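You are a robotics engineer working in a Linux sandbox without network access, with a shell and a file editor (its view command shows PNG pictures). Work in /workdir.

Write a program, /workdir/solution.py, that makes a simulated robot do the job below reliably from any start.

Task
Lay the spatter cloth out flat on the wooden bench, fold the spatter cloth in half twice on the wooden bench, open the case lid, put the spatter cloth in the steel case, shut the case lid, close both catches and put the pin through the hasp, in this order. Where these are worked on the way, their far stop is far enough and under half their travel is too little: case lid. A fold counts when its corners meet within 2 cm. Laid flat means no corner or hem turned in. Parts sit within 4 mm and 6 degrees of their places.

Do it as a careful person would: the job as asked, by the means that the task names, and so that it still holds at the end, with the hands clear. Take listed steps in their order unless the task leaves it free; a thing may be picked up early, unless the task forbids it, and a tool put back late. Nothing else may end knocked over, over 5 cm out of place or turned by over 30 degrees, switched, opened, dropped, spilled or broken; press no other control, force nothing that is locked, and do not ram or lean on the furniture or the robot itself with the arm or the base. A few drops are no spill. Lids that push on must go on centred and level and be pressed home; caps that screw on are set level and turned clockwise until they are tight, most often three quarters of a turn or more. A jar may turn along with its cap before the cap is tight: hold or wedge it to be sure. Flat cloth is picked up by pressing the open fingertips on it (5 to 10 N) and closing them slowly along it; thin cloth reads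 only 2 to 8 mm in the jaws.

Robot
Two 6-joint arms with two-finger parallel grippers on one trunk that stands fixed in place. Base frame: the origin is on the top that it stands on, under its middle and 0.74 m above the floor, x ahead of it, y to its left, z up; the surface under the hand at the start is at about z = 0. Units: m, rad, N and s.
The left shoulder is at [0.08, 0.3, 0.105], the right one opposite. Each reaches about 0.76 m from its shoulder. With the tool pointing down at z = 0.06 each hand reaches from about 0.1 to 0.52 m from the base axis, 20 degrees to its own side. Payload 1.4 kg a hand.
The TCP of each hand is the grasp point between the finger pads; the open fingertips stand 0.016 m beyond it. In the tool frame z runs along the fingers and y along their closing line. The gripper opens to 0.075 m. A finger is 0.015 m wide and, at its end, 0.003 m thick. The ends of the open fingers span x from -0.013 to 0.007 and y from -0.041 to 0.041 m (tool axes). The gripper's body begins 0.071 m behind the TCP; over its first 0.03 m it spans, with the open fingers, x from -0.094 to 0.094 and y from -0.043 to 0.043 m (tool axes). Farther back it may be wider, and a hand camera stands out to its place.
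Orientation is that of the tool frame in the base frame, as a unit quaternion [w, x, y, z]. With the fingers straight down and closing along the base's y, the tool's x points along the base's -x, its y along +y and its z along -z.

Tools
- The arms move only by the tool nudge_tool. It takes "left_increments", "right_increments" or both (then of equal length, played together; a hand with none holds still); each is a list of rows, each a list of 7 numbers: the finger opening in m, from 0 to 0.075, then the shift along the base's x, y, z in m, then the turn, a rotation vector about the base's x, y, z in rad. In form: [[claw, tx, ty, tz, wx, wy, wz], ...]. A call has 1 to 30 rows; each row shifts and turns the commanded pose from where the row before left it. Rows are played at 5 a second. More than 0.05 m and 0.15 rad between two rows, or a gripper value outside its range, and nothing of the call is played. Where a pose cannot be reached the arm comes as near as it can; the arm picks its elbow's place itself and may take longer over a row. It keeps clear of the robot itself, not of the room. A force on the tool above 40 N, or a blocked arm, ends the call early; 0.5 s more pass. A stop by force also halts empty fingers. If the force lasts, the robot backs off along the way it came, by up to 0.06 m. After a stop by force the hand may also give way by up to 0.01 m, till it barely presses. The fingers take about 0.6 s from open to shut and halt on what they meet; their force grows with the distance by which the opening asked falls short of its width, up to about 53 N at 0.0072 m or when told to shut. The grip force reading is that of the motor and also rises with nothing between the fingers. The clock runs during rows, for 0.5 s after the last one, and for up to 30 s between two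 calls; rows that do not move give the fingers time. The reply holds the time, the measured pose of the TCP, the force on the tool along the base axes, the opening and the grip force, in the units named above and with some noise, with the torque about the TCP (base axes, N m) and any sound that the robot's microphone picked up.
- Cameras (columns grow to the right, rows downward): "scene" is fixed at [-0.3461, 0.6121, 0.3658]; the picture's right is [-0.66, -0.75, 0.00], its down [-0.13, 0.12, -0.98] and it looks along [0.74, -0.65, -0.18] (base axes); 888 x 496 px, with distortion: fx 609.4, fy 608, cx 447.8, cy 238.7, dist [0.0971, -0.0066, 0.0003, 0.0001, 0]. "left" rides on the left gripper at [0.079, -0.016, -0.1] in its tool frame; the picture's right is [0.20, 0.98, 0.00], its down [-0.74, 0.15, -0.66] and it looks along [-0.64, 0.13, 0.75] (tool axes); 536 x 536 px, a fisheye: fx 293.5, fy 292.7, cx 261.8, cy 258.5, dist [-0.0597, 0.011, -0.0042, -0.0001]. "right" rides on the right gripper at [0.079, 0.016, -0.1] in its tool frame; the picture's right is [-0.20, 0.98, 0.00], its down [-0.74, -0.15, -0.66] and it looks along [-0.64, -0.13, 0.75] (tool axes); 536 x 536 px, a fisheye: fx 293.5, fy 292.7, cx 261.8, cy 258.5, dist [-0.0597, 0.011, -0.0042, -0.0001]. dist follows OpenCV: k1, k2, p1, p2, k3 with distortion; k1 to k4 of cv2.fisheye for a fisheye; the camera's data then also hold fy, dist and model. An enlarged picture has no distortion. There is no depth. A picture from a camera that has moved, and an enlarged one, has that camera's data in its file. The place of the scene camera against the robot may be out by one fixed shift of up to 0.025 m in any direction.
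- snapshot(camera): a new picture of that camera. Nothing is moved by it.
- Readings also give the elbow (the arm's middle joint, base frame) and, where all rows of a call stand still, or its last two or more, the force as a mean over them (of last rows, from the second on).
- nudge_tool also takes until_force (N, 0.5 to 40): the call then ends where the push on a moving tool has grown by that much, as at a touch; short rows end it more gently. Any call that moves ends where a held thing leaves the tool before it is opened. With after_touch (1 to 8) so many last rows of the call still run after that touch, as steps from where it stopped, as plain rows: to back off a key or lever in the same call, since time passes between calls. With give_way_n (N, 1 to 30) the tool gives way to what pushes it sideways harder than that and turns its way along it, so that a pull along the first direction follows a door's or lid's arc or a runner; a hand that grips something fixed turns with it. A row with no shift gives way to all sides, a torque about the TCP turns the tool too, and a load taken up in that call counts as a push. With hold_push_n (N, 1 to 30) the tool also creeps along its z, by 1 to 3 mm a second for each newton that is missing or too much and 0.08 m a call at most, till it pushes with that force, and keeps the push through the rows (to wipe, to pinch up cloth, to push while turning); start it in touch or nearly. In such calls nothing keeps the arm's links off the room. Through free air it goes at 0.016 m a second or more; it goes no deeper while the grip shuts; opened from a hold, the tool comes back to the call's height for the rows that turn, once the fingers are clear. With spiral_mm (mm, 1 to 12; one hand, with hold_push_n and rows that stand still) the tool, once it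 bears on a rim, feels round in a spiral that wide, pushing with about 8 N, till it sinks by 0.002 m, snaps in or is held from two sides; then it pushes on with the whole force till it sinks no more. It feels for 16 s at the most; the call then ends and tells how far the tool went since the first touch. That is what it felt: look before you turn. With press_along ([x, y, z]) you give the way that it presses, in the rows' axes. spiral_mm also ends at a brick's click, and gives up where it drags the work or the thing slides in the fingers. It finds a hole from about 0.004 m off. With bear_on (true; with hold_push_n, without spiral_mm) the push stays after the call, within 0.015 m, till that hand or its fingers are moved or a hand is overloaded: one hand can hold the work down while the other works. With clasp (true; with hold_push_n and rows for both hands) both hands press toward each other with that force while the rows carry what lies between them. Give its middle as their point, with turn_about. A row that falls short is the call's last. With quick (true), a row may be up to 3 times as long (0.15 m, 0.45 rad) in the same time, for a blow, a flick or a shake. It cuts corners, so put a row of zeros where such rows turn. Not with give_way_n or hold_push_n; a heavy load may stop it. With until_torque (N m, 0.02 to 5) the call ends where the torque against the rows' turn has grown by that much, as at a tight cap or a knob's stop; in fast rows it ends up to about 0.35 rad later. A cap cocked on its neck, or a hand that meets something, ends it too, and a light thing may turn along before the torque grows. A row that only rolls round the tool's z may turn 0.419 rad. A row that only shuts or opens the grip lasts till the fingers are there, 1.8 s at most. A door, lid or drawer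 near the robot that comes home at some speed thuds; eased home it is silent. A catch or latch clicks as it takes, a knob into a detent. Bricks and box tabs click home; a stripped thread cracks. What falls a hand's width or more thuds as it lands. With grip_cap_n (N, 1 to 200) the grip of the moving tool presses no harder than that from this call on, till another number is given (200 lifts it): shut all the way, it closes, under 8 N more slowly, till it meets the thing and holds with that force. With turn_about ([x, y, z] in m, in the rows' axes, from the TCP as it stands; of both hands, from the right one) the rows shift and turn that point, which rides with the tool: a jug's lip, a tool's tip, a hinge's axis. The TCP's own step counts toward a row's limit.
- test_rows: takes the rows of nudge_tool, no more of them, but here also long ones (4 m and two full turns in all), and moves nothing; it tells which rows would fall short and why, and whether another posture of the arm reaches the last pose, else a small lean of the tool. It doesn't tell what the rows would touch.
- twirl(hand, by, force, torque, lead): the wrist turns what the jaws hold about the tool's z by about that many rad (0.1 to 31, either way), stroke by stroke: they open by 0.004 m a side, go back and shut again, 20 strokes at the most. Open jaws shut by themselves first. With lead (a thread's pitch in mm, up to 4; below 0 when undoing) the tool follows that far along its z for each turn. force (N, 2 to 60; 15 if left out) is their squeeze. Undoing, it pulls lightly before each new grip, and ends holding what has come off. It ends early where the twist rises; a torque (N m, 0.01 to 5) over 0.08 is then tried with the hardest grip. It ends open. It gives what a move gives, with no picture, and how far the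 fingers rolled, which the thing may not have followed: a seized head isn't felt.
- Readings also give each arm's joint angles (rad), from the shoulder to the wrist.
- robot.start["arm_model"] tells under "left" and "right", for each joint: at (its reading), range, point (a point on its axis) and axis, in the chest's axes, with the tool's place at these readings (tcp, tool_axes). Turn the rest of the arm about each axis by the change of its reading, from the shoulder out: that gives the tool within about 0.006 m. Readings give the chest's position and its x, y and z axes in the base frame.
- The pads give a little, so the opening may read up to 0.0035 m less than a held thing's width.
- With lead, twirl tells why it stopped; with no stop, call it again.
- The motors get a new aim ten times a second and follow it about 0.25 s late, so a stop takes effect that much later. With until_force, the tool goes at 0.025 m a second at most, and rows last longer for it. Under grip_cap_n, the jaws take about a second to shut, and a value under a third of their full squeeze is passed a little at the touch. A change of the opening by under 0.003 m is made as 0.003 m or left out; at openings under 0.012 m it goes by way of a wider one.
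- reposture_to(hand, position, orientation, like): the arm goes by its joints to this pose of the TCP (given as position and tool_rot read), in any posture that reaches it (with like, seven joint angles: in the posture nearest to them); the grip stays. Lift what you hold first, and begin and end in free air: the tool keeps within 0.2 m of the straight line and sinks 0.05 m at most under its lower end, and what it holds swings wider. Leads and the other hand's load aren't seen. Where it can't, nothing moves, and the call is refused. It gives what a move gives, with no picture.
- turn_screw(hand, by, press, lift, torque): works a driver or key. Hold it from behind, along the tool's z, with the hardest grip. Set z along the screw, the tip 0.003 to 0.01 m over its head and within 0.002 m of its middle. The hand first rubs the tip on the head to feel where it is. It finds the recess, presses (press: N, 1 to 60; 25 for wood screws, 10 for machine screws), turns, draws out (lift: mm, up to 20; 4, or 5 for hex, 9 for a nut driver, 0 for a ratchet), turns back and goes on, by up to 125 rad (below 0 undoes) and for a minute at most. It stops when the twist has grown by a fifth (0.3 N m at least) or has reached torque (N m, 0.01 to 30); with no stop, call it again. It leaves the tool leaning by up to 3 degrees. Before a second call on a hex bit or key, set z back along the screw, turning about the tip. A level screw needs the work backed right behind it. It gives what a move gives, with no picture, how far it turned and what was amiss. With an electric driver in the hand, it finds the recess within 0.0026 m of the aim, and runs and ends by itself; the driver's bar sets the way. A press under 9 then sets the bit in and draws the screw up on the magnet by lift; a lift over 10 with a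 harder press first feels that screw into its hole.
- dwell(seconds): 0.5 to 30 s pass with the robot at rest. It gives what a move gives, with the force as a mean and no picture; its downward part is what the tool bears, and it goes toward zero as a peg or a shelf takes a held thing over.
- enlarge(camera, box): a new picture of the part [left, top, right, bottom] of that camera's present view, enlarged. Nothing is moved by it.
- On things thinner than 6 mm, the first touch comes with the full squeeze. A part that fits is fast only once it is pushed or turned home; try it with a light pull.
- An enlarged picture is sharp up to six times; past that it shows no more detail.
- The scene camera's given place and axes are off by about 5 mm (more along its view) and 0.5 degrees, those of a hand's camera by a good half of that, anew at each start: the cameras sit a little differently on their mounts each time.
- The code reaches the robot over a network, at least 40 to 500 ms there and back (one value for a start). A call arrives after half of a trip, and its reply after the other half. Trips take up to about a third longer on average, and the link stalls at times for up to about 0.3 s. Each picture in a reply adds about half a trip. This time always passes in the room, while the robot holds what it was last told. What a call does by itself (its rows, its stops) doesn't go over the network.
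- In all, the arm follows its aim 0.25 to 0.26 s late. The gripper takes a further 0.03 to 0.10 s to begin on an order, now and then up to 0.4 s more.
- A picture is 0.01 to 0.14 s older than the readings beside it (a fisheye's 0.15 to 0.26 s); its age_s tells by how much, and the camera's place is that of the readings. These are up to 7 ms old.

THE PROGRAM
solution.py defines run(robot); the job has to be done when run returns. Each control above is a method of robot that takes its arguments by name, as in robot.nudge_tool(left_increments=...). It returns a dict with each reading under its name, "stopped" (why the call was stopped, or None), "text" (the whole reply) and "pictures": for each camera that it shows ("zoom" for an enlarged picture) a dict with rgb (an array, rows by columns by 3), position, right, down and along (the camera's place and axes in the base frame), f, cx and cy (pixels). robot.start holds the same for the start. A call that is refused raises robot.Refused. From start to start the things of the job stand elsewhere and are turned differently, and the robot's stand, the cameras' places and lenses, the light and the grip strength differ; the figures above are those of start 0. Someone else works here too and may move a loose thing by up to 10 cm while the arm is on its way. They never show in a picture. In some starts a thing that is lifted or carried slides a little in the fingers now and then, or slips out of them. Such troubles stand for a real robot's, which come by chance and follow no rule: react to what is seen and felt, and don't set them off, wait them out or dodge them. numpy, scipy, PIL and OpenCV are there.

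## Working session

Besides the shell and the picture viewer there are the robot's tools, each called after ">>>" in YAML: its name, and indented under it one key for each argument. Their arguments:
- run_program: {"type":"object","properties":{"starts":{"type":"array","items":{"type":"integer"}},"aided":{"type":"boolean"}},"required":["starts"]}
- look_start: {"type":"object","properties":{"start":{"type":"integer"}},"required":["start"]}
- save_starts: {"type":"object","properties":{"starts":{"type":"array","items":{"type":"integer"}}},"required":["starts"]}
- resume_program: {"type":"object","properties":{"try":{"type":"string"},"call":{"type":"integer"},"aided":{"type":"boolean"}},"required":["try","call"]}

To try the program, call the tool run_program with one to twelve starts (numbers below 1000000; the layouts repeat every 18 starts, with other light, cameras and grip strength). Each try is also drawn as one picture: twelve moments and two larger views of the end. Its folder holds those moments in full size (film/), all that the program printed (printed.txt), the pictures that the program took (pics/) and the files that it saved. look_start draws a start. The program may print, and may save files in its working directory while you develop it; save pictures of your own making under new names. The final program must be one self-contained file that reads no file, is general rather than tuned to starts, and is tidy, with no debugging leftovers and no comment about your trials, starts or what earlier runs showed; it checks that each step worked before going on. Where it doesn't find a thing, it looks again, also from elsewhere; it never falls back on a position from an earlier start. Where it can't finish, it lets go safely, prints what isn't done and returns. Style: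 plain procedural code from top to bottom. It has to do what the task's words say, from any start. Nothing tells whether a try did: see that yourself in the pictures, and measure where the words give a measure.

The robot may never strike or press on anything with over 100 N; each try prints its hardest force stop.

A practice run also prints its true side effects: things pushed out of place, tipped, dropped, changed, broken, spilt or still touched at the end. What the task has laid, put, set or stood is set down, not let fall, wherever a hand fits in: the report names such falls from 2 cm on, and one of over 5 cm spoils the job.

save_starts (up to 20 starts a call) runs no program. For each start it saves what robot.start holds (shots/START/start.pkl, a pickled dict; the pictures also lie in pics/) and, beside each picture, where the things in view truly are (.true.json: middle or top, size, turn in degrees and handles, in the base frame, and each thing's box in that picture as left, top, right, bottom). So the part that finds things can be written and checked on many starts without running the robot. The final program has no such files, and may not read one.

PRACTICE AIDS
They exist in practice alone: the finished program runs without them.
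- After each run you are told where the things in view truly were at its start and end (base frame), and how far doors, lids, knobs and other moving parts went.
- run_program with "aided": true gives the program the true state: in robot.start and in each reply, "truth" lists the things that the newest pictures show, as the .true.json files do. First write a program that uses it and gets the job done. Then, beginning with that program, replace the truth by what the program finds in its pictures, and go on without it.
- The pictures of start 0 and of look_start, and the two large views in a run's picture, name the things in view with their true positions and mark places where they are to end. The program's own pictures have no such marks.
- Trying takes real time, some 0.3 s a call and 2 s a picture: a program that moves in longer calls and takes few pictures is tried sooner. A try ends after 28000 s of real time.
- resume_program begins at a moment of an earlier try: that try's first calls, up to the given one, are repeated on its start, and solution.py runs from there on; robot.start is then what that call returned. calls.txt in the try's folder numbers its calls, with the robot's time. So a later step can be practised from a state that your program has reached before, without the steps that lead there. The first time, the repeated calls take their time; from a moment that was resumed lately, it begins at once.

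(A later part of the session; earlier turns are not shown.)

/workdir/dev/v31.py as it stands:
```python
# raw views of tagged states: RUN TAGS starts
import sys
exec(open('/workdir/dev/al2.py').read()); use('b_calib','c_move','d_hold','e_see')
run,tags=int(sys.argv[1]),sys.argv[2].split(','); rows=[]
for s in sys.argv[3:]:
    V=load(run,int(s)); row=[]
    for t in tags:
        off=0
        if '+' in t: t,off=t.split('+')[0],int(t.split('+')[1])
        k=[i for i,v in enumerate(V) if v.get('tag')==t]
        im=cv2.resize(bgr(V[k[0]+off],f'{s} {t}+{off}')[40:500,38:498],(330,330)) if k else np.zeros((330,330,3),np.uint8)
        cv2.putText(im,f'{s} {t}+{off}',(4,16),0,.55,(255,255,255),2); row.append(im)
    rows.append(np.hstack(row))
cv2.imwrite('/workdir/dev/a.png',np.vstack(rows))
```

```bash
cd /workdir; for s in 10 115 116; do echo == $s; awk '/STATE tent/{p=1} p{print} /STATE fold2/{if(p)exit}' runs/046_start$s/log.txt | grep -E "view|drag|slide|set_on" | cut -c1-200 | awk 'NR<=4 || /drag |slide|view/' | head -16; done; grep -h -A400 "STATE flat 1 " runs/046_start117/log.txt | grep -E "view|STATE" | cut -c1-220 | head -20
```

```text
== 10
[186 t=318 w=948]   view 47 right fold_second/survey/look_over [[-0.087,-0.268,0.001],[-0.086,-0.268,0.003],[-0.082,-0.403,0.002],[-0.087,-0.401,0.001]] 0.27 0.025
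[188 t=319 w=952]   view 48 right fold_second/survey/look_over [[-0.087,-0.268,0.001],[-0.086,-0.268,0.003],[-0.082,-0.403,0.002],[-0.087,-0.401,0.001]] 0.27 0.025
[190 t=324 w=961]   view 49 right fold_second/survey/look_over [[-0.087,-0.268,0.001],[-0.086,-0.268,0.003],[-0.082,-0.403,0.002],[-0.087,-0.401,0.001]] 0.27 0.025
[192 t=330 w=970]   view 50 right fold_second/survey/look_over [[-0.087,-0.268,0.001],[-0.086,-0.268,0.003],[-0.082,-0.403,0.002],[-0.087,-0.401,0.001]] 0.27 0.025
[192 t=330 w=971] drag left 0.08117 [-0.1642,-0.295,0.0] [-0.1642,-0.195,0.0] right 0.03644 [-0.1642,-0.39,0.0] [-0.1642,-0.465,0.0]
[202 t=353 w=1069]     straighten/drag/slide l 9 tip [-0.1582,-0.2429,-0.0001] F [1.8,-7.7,3.0] M [0.39,0.01,-0.1] w 0 43.7 
[202 t=353 w=1069]     straighten/drag/slide r 9 tip [-0.1691,-0.4456,0.0034] F [1.0,2.1,7.8] M [0.08,0.04,-0.02] w 0 43.4 
[203 t=354 w=1079]     fold_second/straighten/drag/slide l 4 tip [-0.1566,-0.2104,-0.0005] F [1.8,-6.6,4.5] M [-0.12,-0.02,0.03] w 0 44.5 
[203 t=354 w=1079]     fold_second/straighten/drag/slide r 4 tip [-0.1695,-0.4538,0.0033] F [-0.7,3.9,8.3] M [0.09,-0.02,-0.01] w 0 43.6 
[211 t=366 w=1103]   view 51 right fold_twice/survey/look_over [[-0.073,-0.349,0.001],[-0.071,-0.348,0.003],[-0.088,-0.474,0.003],[-0.092,-0.469,0.001]] 0.26 0.026
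[213 t=372 w=1111]   view 52 right fold_twice/survey/look_over [[-0.073,-0.349,0.001],[-0.071,-0.348,0.003],[-0.088,-0.474,0.003],[-0.092,-0.469,0.001]] 0.26 0.026
[215 t=375 w=1118]   view 53 right fold_twice/survey/look_over [[-0.073,-0.349,0.001],[-0.071,-0.348,0.003],[-0.088,-0.474,0.003],[-0.092,-0.469,0.001]] 0.26 0.026
== 115
[312 t=496 w=1441]   view 86 right fold_second/survey/look_over [[-0.106,-0.255,0.001],[-0.104,-0.269,0.004],[-0.109,-0.414,0.001],[-0.124,-0.427,0.001]] 0.29 0.041
[314 t=502 w=1448]   view 87 right fold_second/survey/look_over [[-0.106,-0.255,0.001],[-0.104,-0.269,0.004],[-0.109,-0.414,0.001],[-0.124,-0.427,0.001]] 0.29 0.041
[316 t=506 w=1454]   view 88 right fold_second/survey/look_over [[-0.106,-0.255,0.001],[-0.104,-0.269,0.004],[-0.109,-0.414,0.001],[-0.124,-0.427,0.001]] 0.29 0.041
[318 t=509 w=1459]   view 89 right fold_second/survey/look_over [[-0.106,-0.255,0.001],[-0.104,-0.269,0.004],[-0.109,-0.414,0.001],[-0.124,-0.427,0.001]] 0.29 0.041
[318 t=509 w=1459] drag left 0.2195 [-0.1814,-0.281,0.0] [-0.1814,-0.195,0.0] right 0.005941 [-0.1814,-0.4,0.0] [-0.1814,-0.465,0.0]
[332 t=532 w=1548]     straighten/drag/slide l 7 tip [-0.1773,-0.2264,-0.0019] F [2.6,-7.0,4.1] M [-0.1,0.01,0.06] w 0 44.6 
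[332 t=532 w=1548]     straighten/drag/slide r 7 tip [-0.1879,-0.452,0.0014] F [-1.7,3.0,7.7] M [0.04,-0.02,-0.03] w 0 44.7 
[333 t=534 w=1556]     fold_second/straighten/drag/slide l 4 tip [-0.1777,-0.2087,-0.0031] F [1.8,-5.9,4.2] M [-0.09,-0.03,0.03] w 0 44 
[333 t=534 w=1556]     fold_second/straighten/drag/slide r 4 tip [-0.1875,-0.4558,0.0012] F [-1.0,3.2,7.3] M [0.05,-0.02,0.0] w 0 44.5 
[341 t=546 w=1573]   view 90 right fold_twice/survey/look_over [[-0.101,-0.299,0.001],[-0.091,-0.331,0.003],[-0.118,-0.478,0.003],[-0.134,-0.487,0.001]] 0.3 0.034
[343 t=549 w=1577]   view 91 right fold_twice/survey/look_over [[-0.101,-0.299,0.001],[-0.091,-0.331,0.003],[-0.118,-0.478,0.003],[-0.134,-0.487,0.001]] 0.3 0.034
[345 t=552 w=1582]   view 92 right fold_twice/survey/look_over [[-0.101,-0.299,0.001],[-0.091,-0.331,0.003],[-0.118,-0.478,0.003],[-0.134,-0.487,0.001]] 0.3 0.034
== 116
[273 t=444 w=1209]   view 60 right fold_second/survey/look_over [[-0.016,-0.269,0.001],[-0.015,-0.269,0.002],[0.005,-0.408,0.002],[0.003,-0.406,0.001]] 0.28 0.024
[275 t=448 w=1215]   view 61 right fold_second/survey/look_over [[-0.016,-0.269,0.001],[-0.015,-0.269,0.002],[0.005,-0.408,0.002],[0.003,-0.406,0.001]] 0.28 0.024
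[277 t=453 w=1223]   view 62 right fold_second/survey/look_over [[-0.016,-0.269,0.001],[-0.015,-0.269,0.002],[0.005,-0.408,0.002],[0.003,-0.406,0.001]] 0.28 0.024
[277 t=453 w=1223] drag left 0.08568 [-0.0861,-0.296,0.0] [-0.0861,-0.195,0.0] right 0.3757 [-0.0861,-0.406,0.0] [-0.0861,-0.465,0.0]
[290 t=475 w=1309]     straighten/drag/slide l 9 tip [-0.0827,-0.2201,0.0025] F [-1.2,-0.4,4.8] M [-0.06,0.03,0.05] w 0 44.3 
[290 t=475 w=1309]     straighten/drag/slide r 9 tip [-0.091,-0.4438,0.0011] F [-0.8,3.7,3.2] M [0.12,-0.05,0.03] w 0 42.8 
[291 t=476 w=1316]     fold_second/straighten/drag/slide l 4 tip [-0.0842,-0.2063,0.0021] F [1.6,-3.4,7.7] M [-0.01,0.02,0.04] w 0 44.5 
[291 t=476 w=1316]     fold_second/straighten/drag/slide r 4 tip [-0.0909,-0.4504,0.001] F [-0.9,4.5,3.9] M [0.09,-0.04,-0.03] w 0 43.5 
[299 t=491 w=1340]   view 63 right fold_twice/survey/look_over [[-0.021,-0.172,0.001],[-0.02,-0.17,0.003],[0.003,-0.402,0.002],[0.002,-0.399,0.001]] 0.39 0.05
[301 t=495 w=1347]   view 64 right fold_twice/survey/look_over [[-0.021,-0.172,0.001],[-0.02,-0.17,0.003],[0.003,-0.402,0.002],[0.002,-0.399,0.001]] 0.39 0.05
[303 t=497 w=1352]   view 65 right fold_twice/survey/look_over [[-0.021,-0.172,0.001],[-0.02,-0.17,0.003],[0.003,-0.402,0.002],[0.002,-0.399,0.001]] 0.39 0.05
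[305 t=501 w=1359]   view 66 right fold_twice/survey/look_over [[-0.021,-0.172,0.001],[-0.02,-0.17,0.003],[0.003,-0.402,0.002],[0.002,-0.399,0.001]] 0.39 0.05
[327 t=524 w=1406] STATE flat 1 0.019 [[0.065,-0.172,0.004],[-0.233,-0.178,0.008],[-0.236,-0.477,0.001],[0.054,-0.467,0.019]] pairs mm [298.0,291.0,296.0,299.0,429.0,407.0]
[330 t=532 w=1417]   view 62 left fold_first/pinch_middle/on_middle [[0.065,-0.172,0.004],[-0.233,-0.178,0.008],[-0.236,-0.477,0.001],[0.054,-0.467,0.019]] 1 0.019
[331 t=532 w=1418]   view 63 right fold_first/pinch_middle/on_middle [[0.065,-0.172,0.004],[-0.233,-0.178,0.008],[-0.236,-0.477,0.001],[0.054,-0.467,0.019]] 1 0.019
[336 t=537 w=1429]   view 64 left fold_first/pinch_middle/pinch [[0.065,-0.172,0.004],[-0.233,-0.178,0.008],[-0.236,-0.477,0.001],[0.054,-0.467,0.019]] 1 0.019
[337 t=537 w=1431]   view 65 right fold_first/pinch_middle/pinch [[0.065,-0.172,0.004],[-0.233,-0.178,0.008],[-0.236,-0.477,0.001],[0.054,-0.467,0.019]] 1 0.019
[341 t=547 w=1472]   view 66 left fold_first/pinch_middle/pinch [[0.045,-0.175,0.005],[-0.21,-0.174,0.005],[-0.213,-0.48,0.001],[0.027,-0.47,0.019]] 0.87 0.037
[342 t=547 w=1474]   view 67 right fold_first/pinch_middle/pinch [[0.045,-0.175,0.005],[-0.21,-0.174,0.005],[-0.213,-0.48,0.001],[0.027,-0.47,0.019]] 0.87 0.037
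[343 t=547 w=1476]   view 68 left fold_first/halves_match/halves_match [[0.045,-0.175,0.005],[-0.21,-0.174,0.005],[-0.213,-0.48,0.001],[0.027,-0.47,0.019]] 0.87 0.037
[344 t=547 w=1478]   view 69 right fold_first/halves_match/halves_match [[0.045,-0.175,0.005],[-0.21,-0.174,0.005],[-0.213,-0.48,0.001],[0.027,-0.47,0.019]] 0.87 0.037
[349 t=552 w=1497]   view 70 left fold_first/halves_match/halves_match [[0.011,-0.169,0.001],[-0.173,-0.17,0.004],[-0.184,-0.474,0.001],[0.002,-0.465,0.018]] 0.66 0.087
[350 t=552 w=1499]   view 71 right fold_first/halves_match/halves_match [[0.011,-0.169,0.001],[-0.173,-0.17,0.004],[-0.184,-0.474,0.001],[0.002,-0.465,0.018]] 0.66 0.087
[356 t=560 w=1530]   view 72 right fold_twice/fold_first/drape [[0.085,-0.168,0.046],[0.076,-0.18,0.024],[0.065,-0.483,0.022],[0.09,-0.465,0.036]] 0.11 0.173
[356 t=560 w=1530] STATE hang 0.11 0.173 [[0.085,-0.168,0.046],[0.076,-0.18,0.024],[0.065,-0.483,0.022],[0.09,-0.465,0.036]] pairs mm [27.0,34.0,297.0,303.0,317.0,286.0]
[361 t=568 w=1577]   view 73 right fold_twice/fold_first/drape [[0.003,-0.171,0.001],[0.018,-0.179,0.005],[0.008,-0.484,0.001],[-0.002,-0.466,0.02]] 0.48 0.032
[361 t=568 w=1577] STATE draped 0.48 0.032 [[0.003,-0.171,0.001],[0.018,-0.179,0.005],[0.008,-0.484,0.001],[-0.002,-0.466,0.02]] pairs mm [17.0,28.0,296.0,305.0,313.0,288.0]
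[366 t=582 w=1604]   view 74 right fold_twice/survey/look_over [[0.003,-0.172,0.001],[0.018,-0.179,0.005],[0.008,-0.484,0.001],[-0.003,-0.466,0.02]] 0.53 0.02
[368 t=586 w=1610]   view 75 right fold_twice/survey/look_over [[0.003,-0.172,0.001],[0.018,-0.179,0.005],[0.008,-0.484,0.001],[-0.003,-0.466,0.02]] 0.53 0.02
[370 t=591 w=1617]   view 76 right fold_twice/survey/look_over [[0.003,-0.172,0.001],[0.018,-0.179,0.005],[0.008,-0.484,0.001],[-0.003,-0.466,0.02]] 0.53 0.02
[373 t=601 w=1628]   view 77 right fold_twice/survey/look_over [[0.003,-0.172,0.001],[0.018,-0.179,0.005],[0.008,-0.484,0.001],[-0.003,-0.466,0.02]] 0.53 0.02
[373 t=601 w=1628] STATE fold1 0.53 0.02 [[0.003,-0.172,0.001],[0.018,-0.179,0.005],[0.008,-0.484,0.001],[-0.003,-0.466,0.02]] pairs mm [17.0,28.0,295.0,305.0,312.0,288.0]
```

```bash
cd /workdir; cat > /tmp/m2.py <<'EOF'
import re,glob,numpy as np,sys
for d in sorted(glob.glob('/workdir/runs/04[456]_start*')):
    try: L=open(d+'/log.txt').read().split('\n')
    except: continue
    out=[]; on=False
    for i,l in enumerate(L):
        if '] ridge2' in l: on=True; out.append('|')
        if not on: continue
        m=re.search(r'\] hems right (\S+) true (\S+) (\S+)',l)
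        if m:
            a=np.array(eval(m[1].replace('nan','np.nan'))); t=np.array(eval(m[2]))
            out.append(f'h({a[1]-a[0]:.0f},{a.sum():.0f} t{t.sum()/2:.0f},{(t[2:].sum()-t[:2].sum())/2:.0f})')
        m=re.search(r'\] STATE (\w+) (\S+) (\S+) \S+ pairs mm (\S+)',l)
        if m and m[1] in('gathered','pull60','pull70','over','closed','tent'): out.append(m[1][:4]+f'z{1000*float(m[3]):.0f}')
        if m and m[1]=='fold2': out.append(f'=> {max(eval(m[4])):.0f}'); on=False
        m=re.search(r'\] closed (\S+)',l)
        if m: out.append(f'w{1000*float(m[1]):.1f}')
    if out: print(d[14:],' '.join(out))
EOF
python3 /tmp/m2.py | cut -c1-330
```

```text
044_start0 | h(1,312 t-5,305) gathz37 overz26
044_start10 | h(-1,310 t-8,302) gathz35 pullz37 overz35 closz44 w3.6 tentz107 => 12
044_start108 | h(6,320 t-12,304) gathz36 overz35 closz43 w3.8 tentz104 => 14
044_start110 | h(3,316 t-5,305) gathz34 overz40 closz42 w4.4 tentz106 => 14
044_start115 | h(0,313 t-2,306) gathz36 overz36 closz34 w3.0 tentz93
044_start116 | h(5,312 t-2,304) gathz33 pullz43 overz42 closz44 w3.8 tentz106 => 14
044_start4 | h(2,309 t-3,305) gathz35 overz38 closz44 w3.4 tentz102 => 54
044_start6 | h(12,320 t-2,304) gathz36 overz33 closz34 w3.5 tentz92 => 24
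044_start7 | h(-2,315 t-14,308) gathz37 pullz40 overz40 closz50 w4.3 tentz113
045_start0 | h(1,310 t-5,305) gathz36 h(-10,249 t-15,233) pullz41 overz40 closz49 w3.2 h(-4,230 t1,205) h(-15,167 t-10,144) tentz107 => 140
045_start10 | h(2,311 t-6,302) gathz34 h(0,235 t-9,224) pullz42 overz46 closz39 w4.2 h(-12,218 t-28,208) h(-6,155 t-21,144) tentz103 => 48
045_start108 | h(4,317 t-10,306) gathz36 h(6,243 t-10,227) pullz45 overz45 closz45 w4.1 h(6,233 t-8,221) h(3,163 t-12,152) tentz107 => 134
045_start109 | h(-4,314 t-15,306) gathz36 h(-2,244 t-12,230) pullz43 overz42 closz43 w3.6 h(4,230 t-6,223) h(3,159 t-4,154) tentz108 => 16
045_start121 | h(3,314 t-3,304) gathz37 h(3,246 t-5,233) pullz43
045_start16 | h(0,315 t-13,299) gathz37 h(8,250 t-15,228) pullz43 overz42 closz43 w3.8 h(9,238 t-13,217) h(5,165 t-10,150) tentz106 => 10
046_start0 | h(2,313 t-4,302) gathz36 h(-1,235 t-8,222) pullz45 overz45 closz47 w3.5 h(1,227 t-9,216) h(2,168 t-2,154) tentz104 => 18
046_start10 | h(4,311 t-2,304) gathz33 h(-1,236 t-10,225) pullz43 overz42 closz44 w4.1 h(1,226 t-8,218) h(1,157 t-8,152) tentz107 => 127
046_start109 | h(2,315 t-12,298) gathz37 h(8,251 t-12,230) pullz46 overz44 closz44 w4.3 h(8,235 t-12,216) h(4,166 t-8,152) tentz105 => 13
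046_start115 | h(4,314 t-5,305) gathz39 h(6,278 t-2,263) pullz35 h(10,278 t1,262) pullz45 overz42 closz49 w3.0 h(-17,249 t-11,238) h(-9,196 t-7,180) tentz98 => 191
046_start116 | h(13,310 t10,306) gathz39 h(2,261 t1,253) pullz39 overz37 closz44 w3.4 h(-2,237 t-8,232) h(-18,169 t-24,162) tentz103 => 233
046_start117 | h(-2,315 t-13,300) gathz34 h(-13,260 t-28,248) pullz40 overz35 closz36 w3.3 h(-2,250 t-9,225) h(3,189 t-7,166) tentz96 => 47
046_start120 | h(-6,309 t-10,304) gathz35 h(9,238 t4,232) pullz43 overz42 closz45 w3.9 h(4,225 t-5,222) h(4,159 t-2,156) tentz105 => 14
046_start16 | h(8,312 t-3,304) gathz35 h(2,240 t-10,228) pullz41 overz41 closz43 w3.7 h(4,229 t-9,219) h(4,166 t-4,160) tentz103 => 12
046_start4 | h(-5,310 t-14,304) gathz35 h(-4,234 t-12,224) pullz40 overz39 closz44 w4.4 h(-0,226 t-10,220) h(1,160 t-8,154) tentz105 => 12
```

```bash
cd /workdir; python3 dev/v31.py 46 gathered,pull60,over,closed,tent 115 116 117 4; for s in 115 116 117 4; do awk '/ridge2/{p=1} p{print} /STATE tent/{if(p)exit}' runs/046_start$s/log.txt | grep -E "on_edge|pinched|STATE|pull_ridge/draw/carry|ridge2" | cut -c1-190; done
```

```text
[277 t=446 w=1261] ridge2 6.743e-05 [0.0,-0.0,-1.0] [0.2413,-0.2885,0.0]
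[279 t=450 w=1267] on_edge right 4.013
[286 t=464 w=1340] pinched right 0.0025
[286 t=464 w=1340] STATE gathered 0.47 0.039 [[-0.064,-0.183,0.001],[-0.058,-0.187,0.003],[-0.055,-0.475,0.005],[-0.055,-0.47,0.003]] pairs mm [7.0,5.0,287.0,288.0,292.0,283.0]
[287 t=468 w=1354]     pull_ridge/draw/carry r 12 tip [-0.2274,-0.3299,0.0182] F [1.4,1.1,0.6] M [0.06,0.01,0.03] w 0.0025 17.4 
[289 t=469 w=1360] STATE pull60 0.44 0.035 [[-0.097,-0.198,0.001],[-0.092,-0.203,0.003],[-0.102,-0.466,0.005],[-0.102,-0.461,0.003]] pairs mm [7.0,5.0,263.0,263.0,268.0,258.0]
[290 t=470 w=1366]     pull_ridge/draw/carry r 3 tip [-0.2425,-0.3316,0.0274] F [1.8,0.4,-0.4] M [0.07,0.0,0.03] w 0.0025 17.5 
[291 t=470 w=1369] STATE pull70 0.44 0.045 [[-0.109,-0.2,0.001],[-0.104,-0.205,0.003],[-0.117,-0.467,0.005],[-0.118,-0.462,0.003]] pairs mm [7.0,5.0,262.0,262.0,267.0,257.0]
[295 t=474 w=1380] STATE over 0.45 0.042 [[-0.108,-0.199,0.001],[-0.103,-0.204,0.003],[-0.117,-0.467,0.005],[-0.117,-0.462,0.003]] pairs mm [7.0,5.0,263.0,263.0,268.0,258.0]
[302 t=483 w=1403] STATE closed 0.39 0.049 [[-0.109,-0.201,0.001],[-0.109,-0.214,0.004],[-0.114,-0.441,0.002],[-0.131,-0.449,0.001]] pairs mm [13.0,19.0,249.0,227.0,240.0,236.0]
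[306 t=486 w=1417] STATE tent 0.32 0.098 [[-0.109,-0.231,0.001],[-0.108,-0.246,0.003],[-0.109,-0.412,0.001],[-0.124,-0.425,0.001]] pairs mm [15.0,20.0,195.0,166.0,181.0,180.0]
[241 t=392 w=1011] ridge2 0.006602 [0.0,-0.0,-1.0] [0.2186,-0.1898,0.0]
[243 t=399 w=1021] on_edge right 4.955
[252 t=412 w=1084] pinched right 0.0025
[252 t=412 w=1084] STATE gathered 0.47 0.039 [[0.016,-0.186,0.001],[0.021,-0.189,0.002],[0.013,-0.491,0.002],[0.012,-0.488,0.001]] pairs mm [6.0,3.0,302.0,302.0,305.0,299.0]
[253 t=415 w=1099]     pull_ridge/draw/carry r 12 tip [-0.1488,-0.3331,0.0188] F [1.3,-0.6,0.2] M [0.03,0.02,0.03] w 0.0025 58.4 
[255 t=416 w=1107] STATE pull60 0.44 0.039 [[-0.003,-0.208,0.001],[-0.0,-0.213,0.003],[-0.005,-0.464,0.002],[-0.006,-0.463,0.001]] pairs mm [6.0,2.0,255.0,251.0,256.0,250.0]
[259 t=420 w=1117] STATE over 0.44 0.037 [[-0.003,-0.208,0.001],[-0.0,-0.213,0.003],[-0.005,-0.464,0.002],[-0.006,-0.464,0.001]] pairs mm [6.0,1.0,256.0,251.0,256.0,251.0]
[263 t=425 w=1140] STATE closed 0.39 0.044 [[-0.016,-0.218,0.001],[-0.013,-0.219,0.002],[-0.006,-0.45,0.002],[-0.007,-0.45,0.001]] pairs mm [3.0,1.0,232.0,231.0,232.0,231.0]
[267 t=428 w=1158] STATE tent 0.28 0.103 [[-0.018,-0.243,0.001],[-0.016,-0.245,0.002],[0.006,-0.407,0.002],[0.005,-0.406,0.001]] pairs mm [3.0,2.0,165.0,163.0,166.0,162.0]
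[373 t=601 w=1628] ridge2 0.003416 [0.0,-0.0,-1.0] [0.2329,-0.2357,0.0]
[375 t=607 w=1635] on_edge right 3.5
[384 t=624 w=1699] pinched right 0.0026
[384 t=624 w=1699] STATE gathered 0.47 0.034 [[-0.035,-0.174,0.001],[-0.013,-0.177,0.003],[-0.016,-0.479,0.001],[-0.026,-0.46,0.02]] pairs mm [22.0,29.0,287.0,302.0,306.0,284.0]
[385 t=628 w=1712]     pull_ridge/draw/carry r 12 tip [-0.1799,-0.3273,0.0205] F [1.2,-0.4,0.7] M [0.0,-0.04,0.05] w 0.0026 24.8 
[388 t=629 w=1719] STATE pull60 0.44 0.04 [[-0.065,-0.189,0.001],[-0.044,-0.197,0.003],[-0.037,-0.449,0.001],[-0.052,-0.433,0.02]] pairs mm [23.0,29.0,245.0,252.0,262.0,237.0]
[392 t=633 w=1731] STATE over 0.45 0.035 [[-0.065,-0.189,0.001],[-0.044,-0.197,0.003],[-0.035,-0.449,0.001],[-0.05,-0.434,0.02]] pairs mm [23.0,28.0,246.0,252.0,262.0,238.0]
[399 t=646 w=1769] STATE closed 0.41 0.036 [[-0.049,-0.221,0.006],[-0.043,-0.203,0.002],[-0.039,-0.447,0.001],[-0.058,-0.427,0.02]] pairs mm [19.0,33.0,207.0,244.0,226.0,225.0]
[403 t=648 w=1781] STATE tent 0.34 0.096 [[-0.046,-0.252,0.003],[-0.041,-0.237,0.002],[-0.041,-0.419,0.002],[-0.059,-0.402,0.019]] pairs mm [16.0,30.0,151.0,182.0,167.0,167.0]
[160 t=266 w=756] ridge2 0.00194 [0.0,0.0,-1.0] [0.2406,-0.2401,0.0]
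[162 t=273 w=765] on_edge right 3.587
[173 t=287 w=814] pinched right 0.0036
[173 t=287 w=814] STATE gathered 0.47 0.035 [[-0.053,-0.188,0.001],[-0.051,-0.19,0.002],[-0.049,-0.474,0.009],[-0.052,-0.468,0.007]] pairs mm [3.0,7.0,280.0,284.0,286.0,278.0]
[174 t=290 w=830]     pull_ridge/draw/carry r 12 tip [-0.2287,-0.3337,0.0213] F [1.5,0.0,0.2] M [-0.03,0.01,-0.01] w 0.0036 53.9 
[177 t=292 w=841] STATE pull60 0.43 0.04 [[-0.087,-0.216,0.001],[-0.086,-0.218,0.002],[-0.081,-0.444,0.011],[-0.085,-0.439,0.008]] pairs mm [2.0,7.0,223.0,226.0,228.0,221.0]
[181 t=296 w=853] STATE over 0.43 0.039 [[-0.087,-0.216,0.001],[-0.086,-0.218,0.002],[-0.081,-0.444,0.01],[-0.085,-0.439,0.008]] pairs mm [2.0,7.0,223.0,226.0,228.0,221.0]
[185 t=302 w=875] STATE closed 0.4 0.044 [[-0.093,-0.218,0.001],[-0.091,-0.22,0.002],[-0.085,-0.441,0.01],[-0.089,-0.436,0.008]] pairs mm [3.0,7.0,218.0,221.0,223.0,216.0]
[189 t=305 w=896] STATE tent 0.28 0.105 [[-0.091,-0.253,0.001],[-0.09,-0.255,0.002],[-0.085,-0.411,0.007],[-0.089,-0.406,0.005]] pairs mm [2.0,7.0,153.0,156.0,158.0,151.0]
```

View /workdir/dev/a.png

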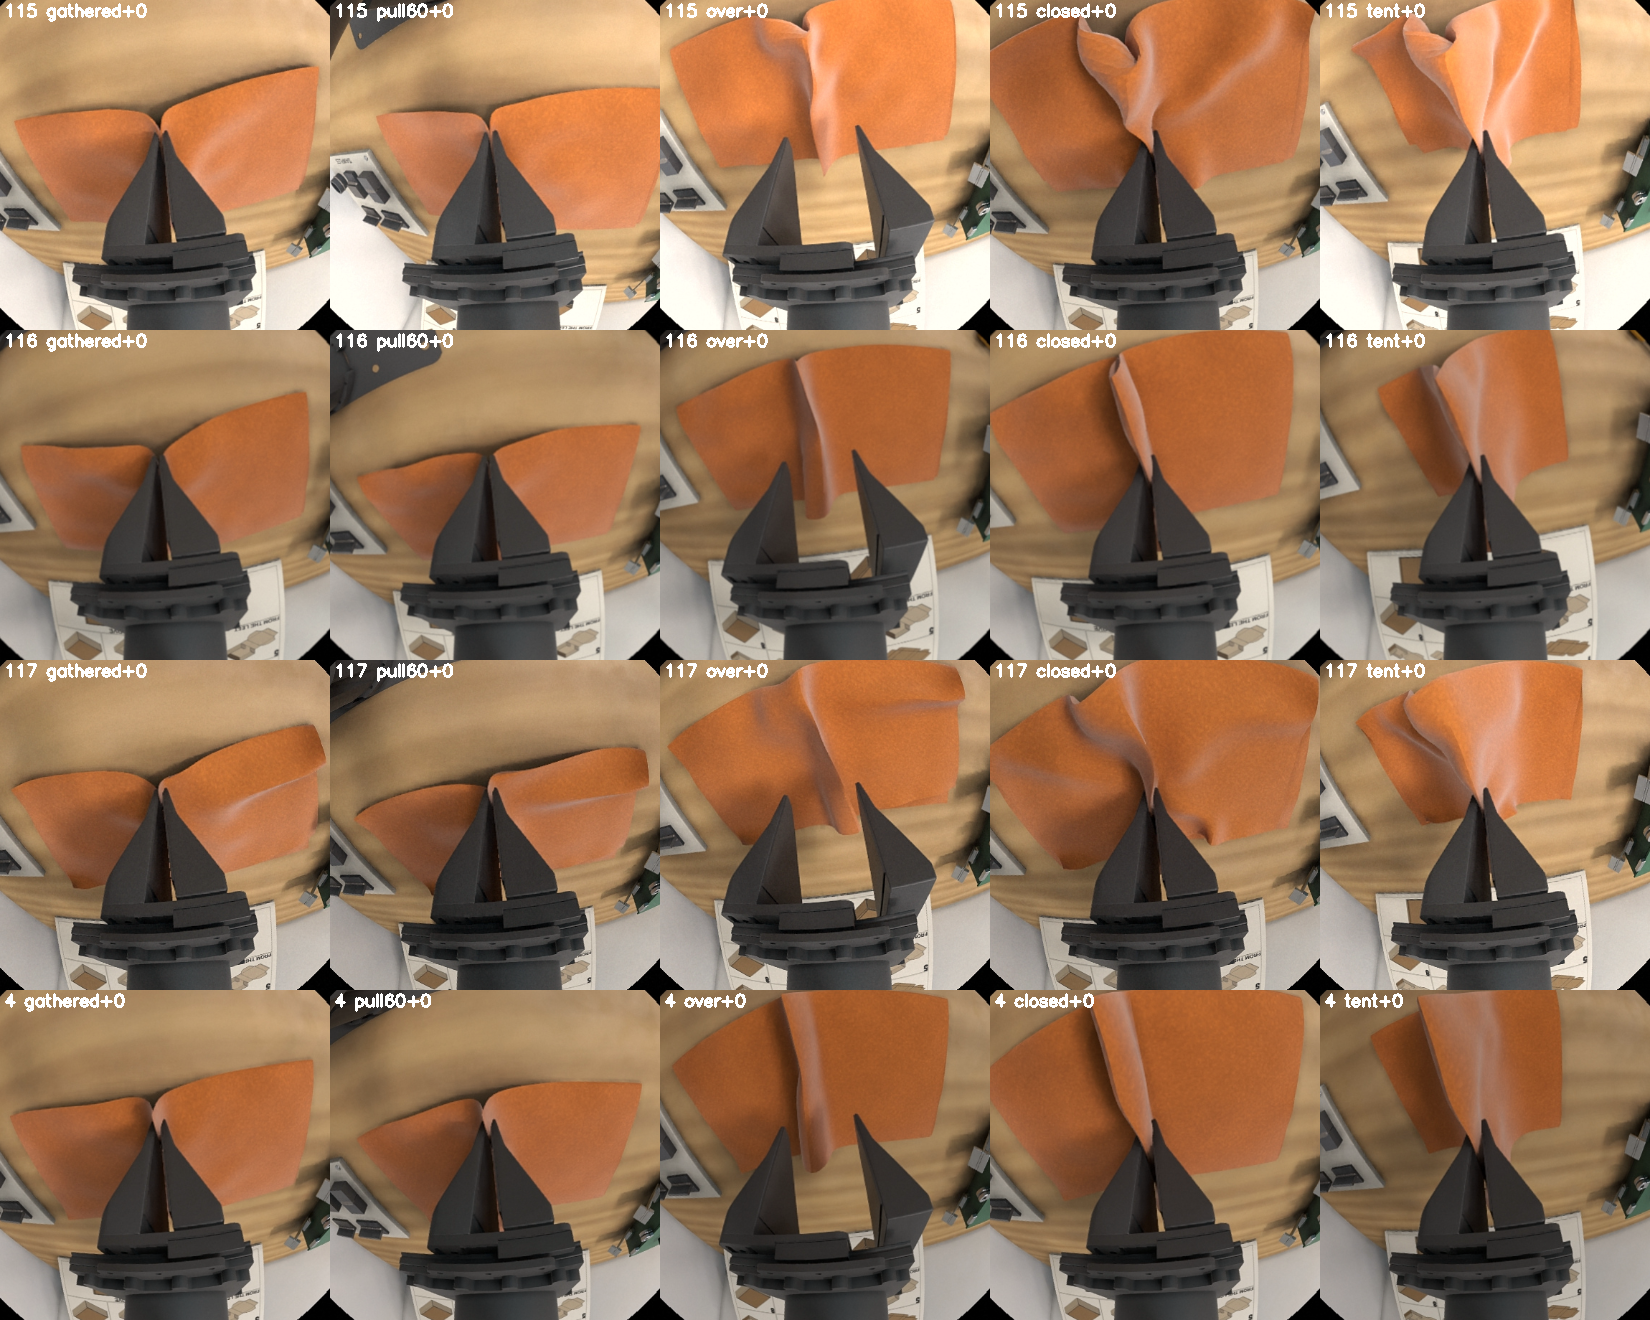

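```bash
cd /workdir; cat > /tmp/m3.py <<'EOF'
import re,glob,numpy as np,sys
for d in sorted(glob.glob('/workdir/runs/04[23456]_start*')):
    try: L=open(d+'/log.txt').read().split('\n')
    except: continue
    out=[]; on=False
    for i,l in enumerate(L):
        if '] ridge2' in l: on=True; out.append('|'); cr=None
        if not on: continue
        m=re.search(r'\] on_edge right (\S+)',l)
        if m: out.append(f'e{float(m[1]):.1f}')
        m=re.search(r'pinch/bear_down r 5 tip (\S+) F (\S+) M (\S+)',l)
        if m: tip=np.array(eval(m[1])); out.append(f'a{1000*eval(m[3])[0]/eval(m[2])[2]:.0f}'); cr=1
        m=re.search(r'view \d+ right \S*pinch (\S+)',l)
        if m and cr==1:
            c=np.array(eval(m[1])); out.append(f'tip-hem{1000*(c[:,0].mean()-tip[0]):.0f}'); cr=2
        m=re.search(r'\] pinched right (\S+)',l)
        if m: out.append(f'P{1000*float(m[1]):.1f}')
        m=re.search(r'\] STATE (\w+) (\S+) (\S+) \S+ pairs mm (\S+)',l)
        if m and m[1] in('over',): out.append('len%.0f'%np.mean(eval(m[4])[2:4]))
        if m and m[1] in('tent',): out.append('T%.0f'%max(eval(m[4])[:2]))
        if m and m[1]=='fold2': out.append(f'=> {max(eval(m[4])):.0f}'); on=False
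        m=re.search(r'\] MISS2 (\S+) (\S+)',l)
        if m: out.append(f'M({float(m[1]):.0f},{float(m[2]):.0f})')
        m=re.search(r'\] closed (\S+)',l)
        if m: out.append(f'w{1000*float(m[1]):.1f}')
    if out: print(d[14:],' '.join(out))
EOF
python3 /tmp/m3.py | cut -c1-200
```

```text
042_start109 | a-33 tip-hem137 P4.0 w4.3 w10.2 w4.0 w3.0 M(-2,202) => 45
042_start115 | a-15 tip-hem143 P3.7 w3.7 w3.0 a-1 tip-hem69 P2.3
042_start116 | a-22 tip-hem136 P2.3 w6.1 w9.7 w7.1 w2.9 M(6,198) => 53
042_start16 | a-42 tip-hem134 P9.4 w3.7 w2.9 w3.4 w3.1 M(48,159) a-6 tip-hem63 P3.5
042_start6 | a-23 tip-hem145 P3.2 w3.8 w3.2 w4.3 a3 tip-hem74 P2.9
043_start108 | a-31 tip-hem138 P2.3 w7.5 w3.2 w3.5 w3.5 M(-6,203) => 43
043_start109 | a-32 tip-hem143 P2.6 w3.6 w3.3 w5.3 w3.3 M(2,215) => 24
043_start115 | a-29 tip-hem139 P3.2 w3.9 w3.5 w3.9 w3.7 M(0,164) a-16 tip-hem24 P4.4 a-4 tip-hem-34 P2.3 a-9 tip-hem-76 P2.1 a-9 tip-hem93 P0.0 a-1 tip-hem93 P2.1 a14 tip-hem4
043_start116 | a-29 tip-hem131 P4.4 w3.6 w3.8 w4.2 M(7,185) => 50
043_start120 | a29 tip-hem141 P2.5 w2.0 w3.1 w2.8 w3.1 w3.1 w3.6 w2.2 w4.2 w2.8 w4.5 M(-52,135) a4 tip-hem31 P2.8 a-9 tip-hem-9 P1.7
043_start121 | a-32 tip-hem145 P4.7 w3.2 w4.0 w4.3 M(1,215) => 44
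043_start16 | a-34 tip-hem128 P2.5 w3.1 w3.3 w2.7 w3.7 w2.7 w3.4 w2.2
043_start4 | a-30 tip-hem141 P3.4 w4.0 w3.4 w4.6 M(1,214) => 33
043_start6 | a-25 tip-hem143 P3.5 w5.5 w3.8 w4.1 w4.6 M(3,207) => 26
043_start7 | a-22 tip-hem134 P2.7 w3.9 w3.1 w2.7 w4.3 w2.0 w3.5 w3.1 w2.7 w3.5 w3.1 M(8,191) => 52
044_start0 | a-18 tip-hem146 P2.6 len300
044_start10 | a-21 tip-hem142 P3.5 len247 w3.6 T7 => 12
044_start108 | a-30 tip-hem140 P3.5 len262 w3.8 T3 => 14
044_start110 | a-24 tip-hem133 P4.4 len250 w4.4 T7 => 14
044_start115 | a-30 tip-hem138 P3.5 len262 w3.0 T4
044_start116 | a-21 tip-hem137 P5.5 len247 w3.8 T7 => 14
044_start4 | a4 tip-hem141 P3.4 len4 w3.4 T200 => 54
044_start6 | a-34 tip-hem146 P1.7 len266 w3.5 T10 => 24
044_start7 | a16 tip-hem141 P4.7 len258 w4.3 T4
045_start0 | e3.5 a-25 tip-hem137 P3.8 len237 w3.2 T26 M(-15,167) => 140
045_start10 | e0.5 a-20 tip-hem136 P3.9 len224 w4.2 T12 M(-6,154) => 48
045_start108 | e4.8 a14 tip-hem134 P4.1 len227 w4.1 T6 M(3,163) => 134
045_start109 | e1.4 a-28 tip-hem129 P3.3 len231 w3.6 T6 M(3,160) => 16
045_start121 | e5.6 a-6 tip-hem135 P4.3
045_start16 | e2.8 a-36 tip-hem131 P3.4 len229 w3.8 T18 M(5,165) => 10
046_start0 | e2.5 a-19 tip-hem138 P3.4 len222 w3.5 T5 M(2,168) => 18
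046_start10 | e0.1 a-28 tip-hem137 P3.5 len225 w4.1 T6 M(1,157) => 127
046_start109 | e2.1 a-9 tip-hem128 P3.0 len232 w4.3 T20 M(4,166) => 13
046_start115 | e4.0 a-4 tip-hem134 P2.5 len263 w3.0 T20 M(-9,196) => 191
046_start116 | e5.0 a-26 tip-hem134 P2.5 len254 w3.4 T3 M(-18,169) => 233
046_start117 | e3.5 a-34 tip-hem134 P2.6 len249 w3.3 T30 M(3,189) => 47
046_start120 | e6.3 a26 tip-hem143 P3.6 len232 w3.9 T6 M(4,159) => 14
046_start16 | e4.1 a-34 tip-hem132 P3.6 len228 w3.7 T5 M(4,166) => 12
046_start4 | e3.6 a-36 tip-hem135 P3.6 len224 w4.4 T7 M(1,160) => 12
```

```bash
cd /workdir; cat > /tmp/m4.py <<'EOF'
import re,glob,numpy as np,sys
for d in sorted(glob.glob('/workdir/runs/04[456]_start*')):
    try: L=open(d+'/log.txt').read().split('\n')
    except: continue
    out=[]
    for i,l in enumerate(L):
        m=re.search(r'\] STATE (\w+) (\S+) (\S+) (\S+) pairs mm (\S+)',l)
        if m:
            p=np.sort(eval(m[5])); c=np.array(eval(m[4]))
            if m[1]=='flat': flat=f'flat z{1000*float(m[3]):.0f} cz{1000*c[:,2].max():.0f} s{p[0]:.0f} d{p[4]:.0f}'; out=[]
            if m[1] in('hang','draped'): out.append(f'{m[1]} {p[1]:.0f}')
            if m[1]=='fold1': print(d[14:],flat,seen,' '.join(out),f'=> {p[1]:.0f} z{1000*float(m[3]):.0f} cz{1000*c[:,2].max():.0f}',[x for x in L[i+1:i+3] if 'folded?' in x][:1] and L[i+1].split('folded?')[-1])
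        m=re.search(r'\] flat\? (\S+) (\S+) (\S+)',l)
        if m: seen=f'seen {float(m[1]):.3f} s{1000*min(eval(m[2])):.0f} d{1000*min(eval(m[3])):.0f}'
        m=re.search(r'\] MISS1 (\w)\w+ (\S+) (\S+)',l)
        if m: out.append(f'{m[1]}({float(m[2]):.0f},{float(m[3]):.0f})')
EOF
python3 /tmp/m4.py | cut -c1-230;  grep -h -A400 "STATE flat 1 " runs/046_start108/log.txt | grep -E "view|STATE" | cut -c1-200 | sed -n '1p;7p;9p;11,14p'
```

```text
044_start0 flat z13 cz1 s297 d420 seen 1.019 s298 d422 l(5,204) r(1,202) hang 10 draped 5 => 5 z8 cz7 []
044_start10 flat z16 cz2 s294 d415 seen 0.995 s294 d415 l(2,199) r(0,197) hang 22 draped 8 => 8 z14 cz11 []
044_start108 flat z12 cz3 s299 d424 seen 1.025 s301 d430 l(0,202) r(3,202) hang 22 draped 3 => 3 z17 cz3 []
044_start110 flat z17 cz17 s286 d417 seen 0.985 s291 d421 l(1,196) r(2,198) hang 21 draped 7 => 7 z23 cz6 []
044_start115 flat z15 cz2 s294 d421 seen 1.006 s287 d416 l(2,203) r(4,190) hang 35 draped 8 => 8 z15 cz3 []
044_start116 flat z11 cz11 s296 d421 seen 0.990 s295 d416 l(4,196) r(3,194) hang 17 draped 9 => 9 z17 cz3 []
044_start4 flat z18 cz1 s297 d427 seen 0.994 s297 d424 l(6,206) r(-0,188) hang 14 draped 5 => 5 z15 cz3 []
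044_start6 flat z12 cz2 s296 d422 seen 1.000 s288 d418 l(7,193) r(8,193) hang 42 draped 11 => 10 z19 cz3 []
044_start7 flat z10 cz1 s301 d428 seen 1.027 s299 d426 l(6,181) r(0,190) hang 33 draped 5 => 5 z13 cz3 []
045_start0 flat z17 cz1 s285 d410 seen 1.012 s290 d422 l(10,186) r(-2,204) hang 28 draped 17 => 11 z21 cz5  [0.3159,0.1536] 0.9349
045_start10 flat z11 cz4 s292 d421 seen 0.996 s290 d419 l(4,208) r(4,189) hang 20 draped 6 => 7 z14 cz8  [0.314,0.1558] 0.9582
045_start108 flat z10 cz1 s299 d425 seen 1.031 s301 d430 l(3,208) r(3,194) hang 27 draped 5 => 5 z14 cz3  [0.3191,0.1547] 0.9455
045_start109 flat z16 cz15 s292 d421 seen 0.994 s292 d421 l(-2,213) r(2,185) hang 33 draped 8 => 10 z23 cz2  [0.3112,0.1525] 0.9498
045_start115 flat z16 cz16 s293 d420 seen 0.976 s294 d416 l(-4,197) r(-2,197) hang 61 draped 23 => 22 z29 cz3  [0.3172,0.1515] 0.9132
045_start121 flat z15 cz15 s290 d421 seen 0.988 s295 d417 l(0,207) r(4,193) hang 29 draped 9 => 9 z15 cz2  [0.3166,0.1505] 0.9517
045_start16 flat z15 cz1 s297 d419 seen 1.004 s297 d417 l(2,209) r(4,198) hang 10 draped 17 => 19 z22 cz22  [0.3134,0.1599] 0.9153
045_start6 flat z16 cz1 s290 d415 seen 0.986 s287 d412 l(6,205) r(1,204) hang 37 draped 14 => 14 z28 cz5  [0.3151,0.1518] 0.9251
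045_start7 flat z14 cz1 s296 d416 seen 0.999 s294 d418 l(6,206) r(-1,204) hang 28 draped 36 => 36 z21 cz10  [0.3173,0.1536] 0.9496
046_start0 flat z13 cz1 s291 d418 seen 0.980 s291 d414 l(1,258) r(-5,256) l(4,199) r(3,196) hang 15 draped 6 => 7 z13 cz5  [0.31,0.1581] 0.9573
046_start10 flat z12 cz3 s300 d422 seen 1.003 s299 d421 l(1,264) r(-8,254) l(0,212) r(-0,195) hang 21 draped 7 => 7 z15 cz4  [0.3081,0.1548] 0.9751
046_start108 flat z17 cz1 s287 d412 seen 1.027 s284 d421 l(0,264) r(-4,268) l(4,187) r(-2,196) hang 22 draped 31 => 31 z35 cz8  [0.321,0.158] 0.8873
046_start109 flat z13 cz1 s293 d416 seen 1.004 s290 d423 l(-2,261) r(-4,265) l(-3,204) r(-3,196) hang 31 draped 20 => 20 z21 cz21  [0.318,0.1524] 0.957
046_start115 flat z11 cz6 s299 d426 seen 1.006 s296 d424 l(-1,256) r(-4,253) l(3,202) r(3,192) hang 31 draped 10 => 10 z18 cz6  [0.3131,0.1528] 0.9604
046_start116 flat z8 cz1 s298 d426 seen 0.982 s291 d418 l(1,268) r(-4,263) l(0,209) r(-7,197) hang 26 draped 8 => 8 z22 cz2  [0.3158,0.1531] 0.9353
046_start117 flat z19 cz19 s291 d407 seen 0.988 s296 d418 l(-2,256) r(-7,260) l(2,188) r(5,202) hang 34 draped 28 => 28 z20 cz20  [0.3154,0.1516] 0.9786
046_start120 flat z11 cz7 s298 d421 seen 0.959 s290 d410 l(-1,268) r(-1,250) l(3,214) r(4,185) hang 17 draped 8 => 8 z13 cz3  [0.3105,0.1529] 0.9677
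046_start16 flat z14 cz11 s289 d422 seen 1.002 s288 d422 l(-3,268) r(3,266) l(-2,207) r(6,192) hang 19 draped 7 => 8 z16 cz2  [0.3159,0.1524] 0.9499
046_start4 flat z15 cz2 s297 d422 seen 0.998 s296 d418 l(1,261) r(-11,254) l(3,184) r(-1,195) hang 22 draped 8 => 8 z14 cz10  [0.3095,0.1561] 0.9613
046_start6 flat z9 cz6 s301 d426 seen 0.995 s295 d420 l(4,268) r(-4,256) l(2,201) r(3,196) hang 13 draped 7 => 6 z8 cz7  [0.3086,0.1551] 0.9794
[117 t=209 w=560] STATE flat 1 0.017 [[-0.236,-0.181,0.001],[0.07,-0.188,0.001],[0.059,-0.492,0.001],[-0.227,-0.474,0.001]] pairs mm [306.0,287.0,293.0,304.0,429.0,412.0]
[132 t=237 w=656]   view 29 right fold_first/pinch_middle/pinch [[-0.209,-0.174,0.001],[0.052,-0.189,0.001],[0.034,-0.495,0.002],[-0.216,-0.474,0.001]] 0.86 0.041
[134 t=237 w=661]   view 31 right fold_first/halves_match/halves_match [[-0.209,-0.174,0.001],[0.052,-0.189,0.001],[0.034,-0.495,0.002],[-0.216,-0.474,0.001]] 0.86 0.041
[140 t=243 w=688]   view 33 right fold_first/halves_match/halves_match [[-0.173,-0.176,0.001],[0.013,-0.182,0.001],[0.007,-0.488,0.001],[-0.179,-0.474,0.001]] 0.64 0.093
[147 t=252 w=745]   view 34 right fold_twice/fold_first/drape [[0.066,-0.17,0.026],[0.081,-0.173,0.024],[0.086,-0.478,0.019],[0.069,-0.467,0.028]] 0.15 0.171
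[147 t=252 w=745] STATE hang 0.15 0.171 [[0.066,-0.17,0.026],[0.081,-0.173,0.024],[0.086,-0.478,0.019],[0.069,-0.467,0.028]] pairs mm [15.0,22.0,297.0,305.0,309.0,294.0]
[152 t=262 w=793]   view 35 right fold_twice/fold_first/drape [[-0.019,-0.161,0.001],[0.008,-0.167,0.001],[0.016,-0.473,0.007],[-0.005,-0.45,0.005]] 0.5 0.033
```

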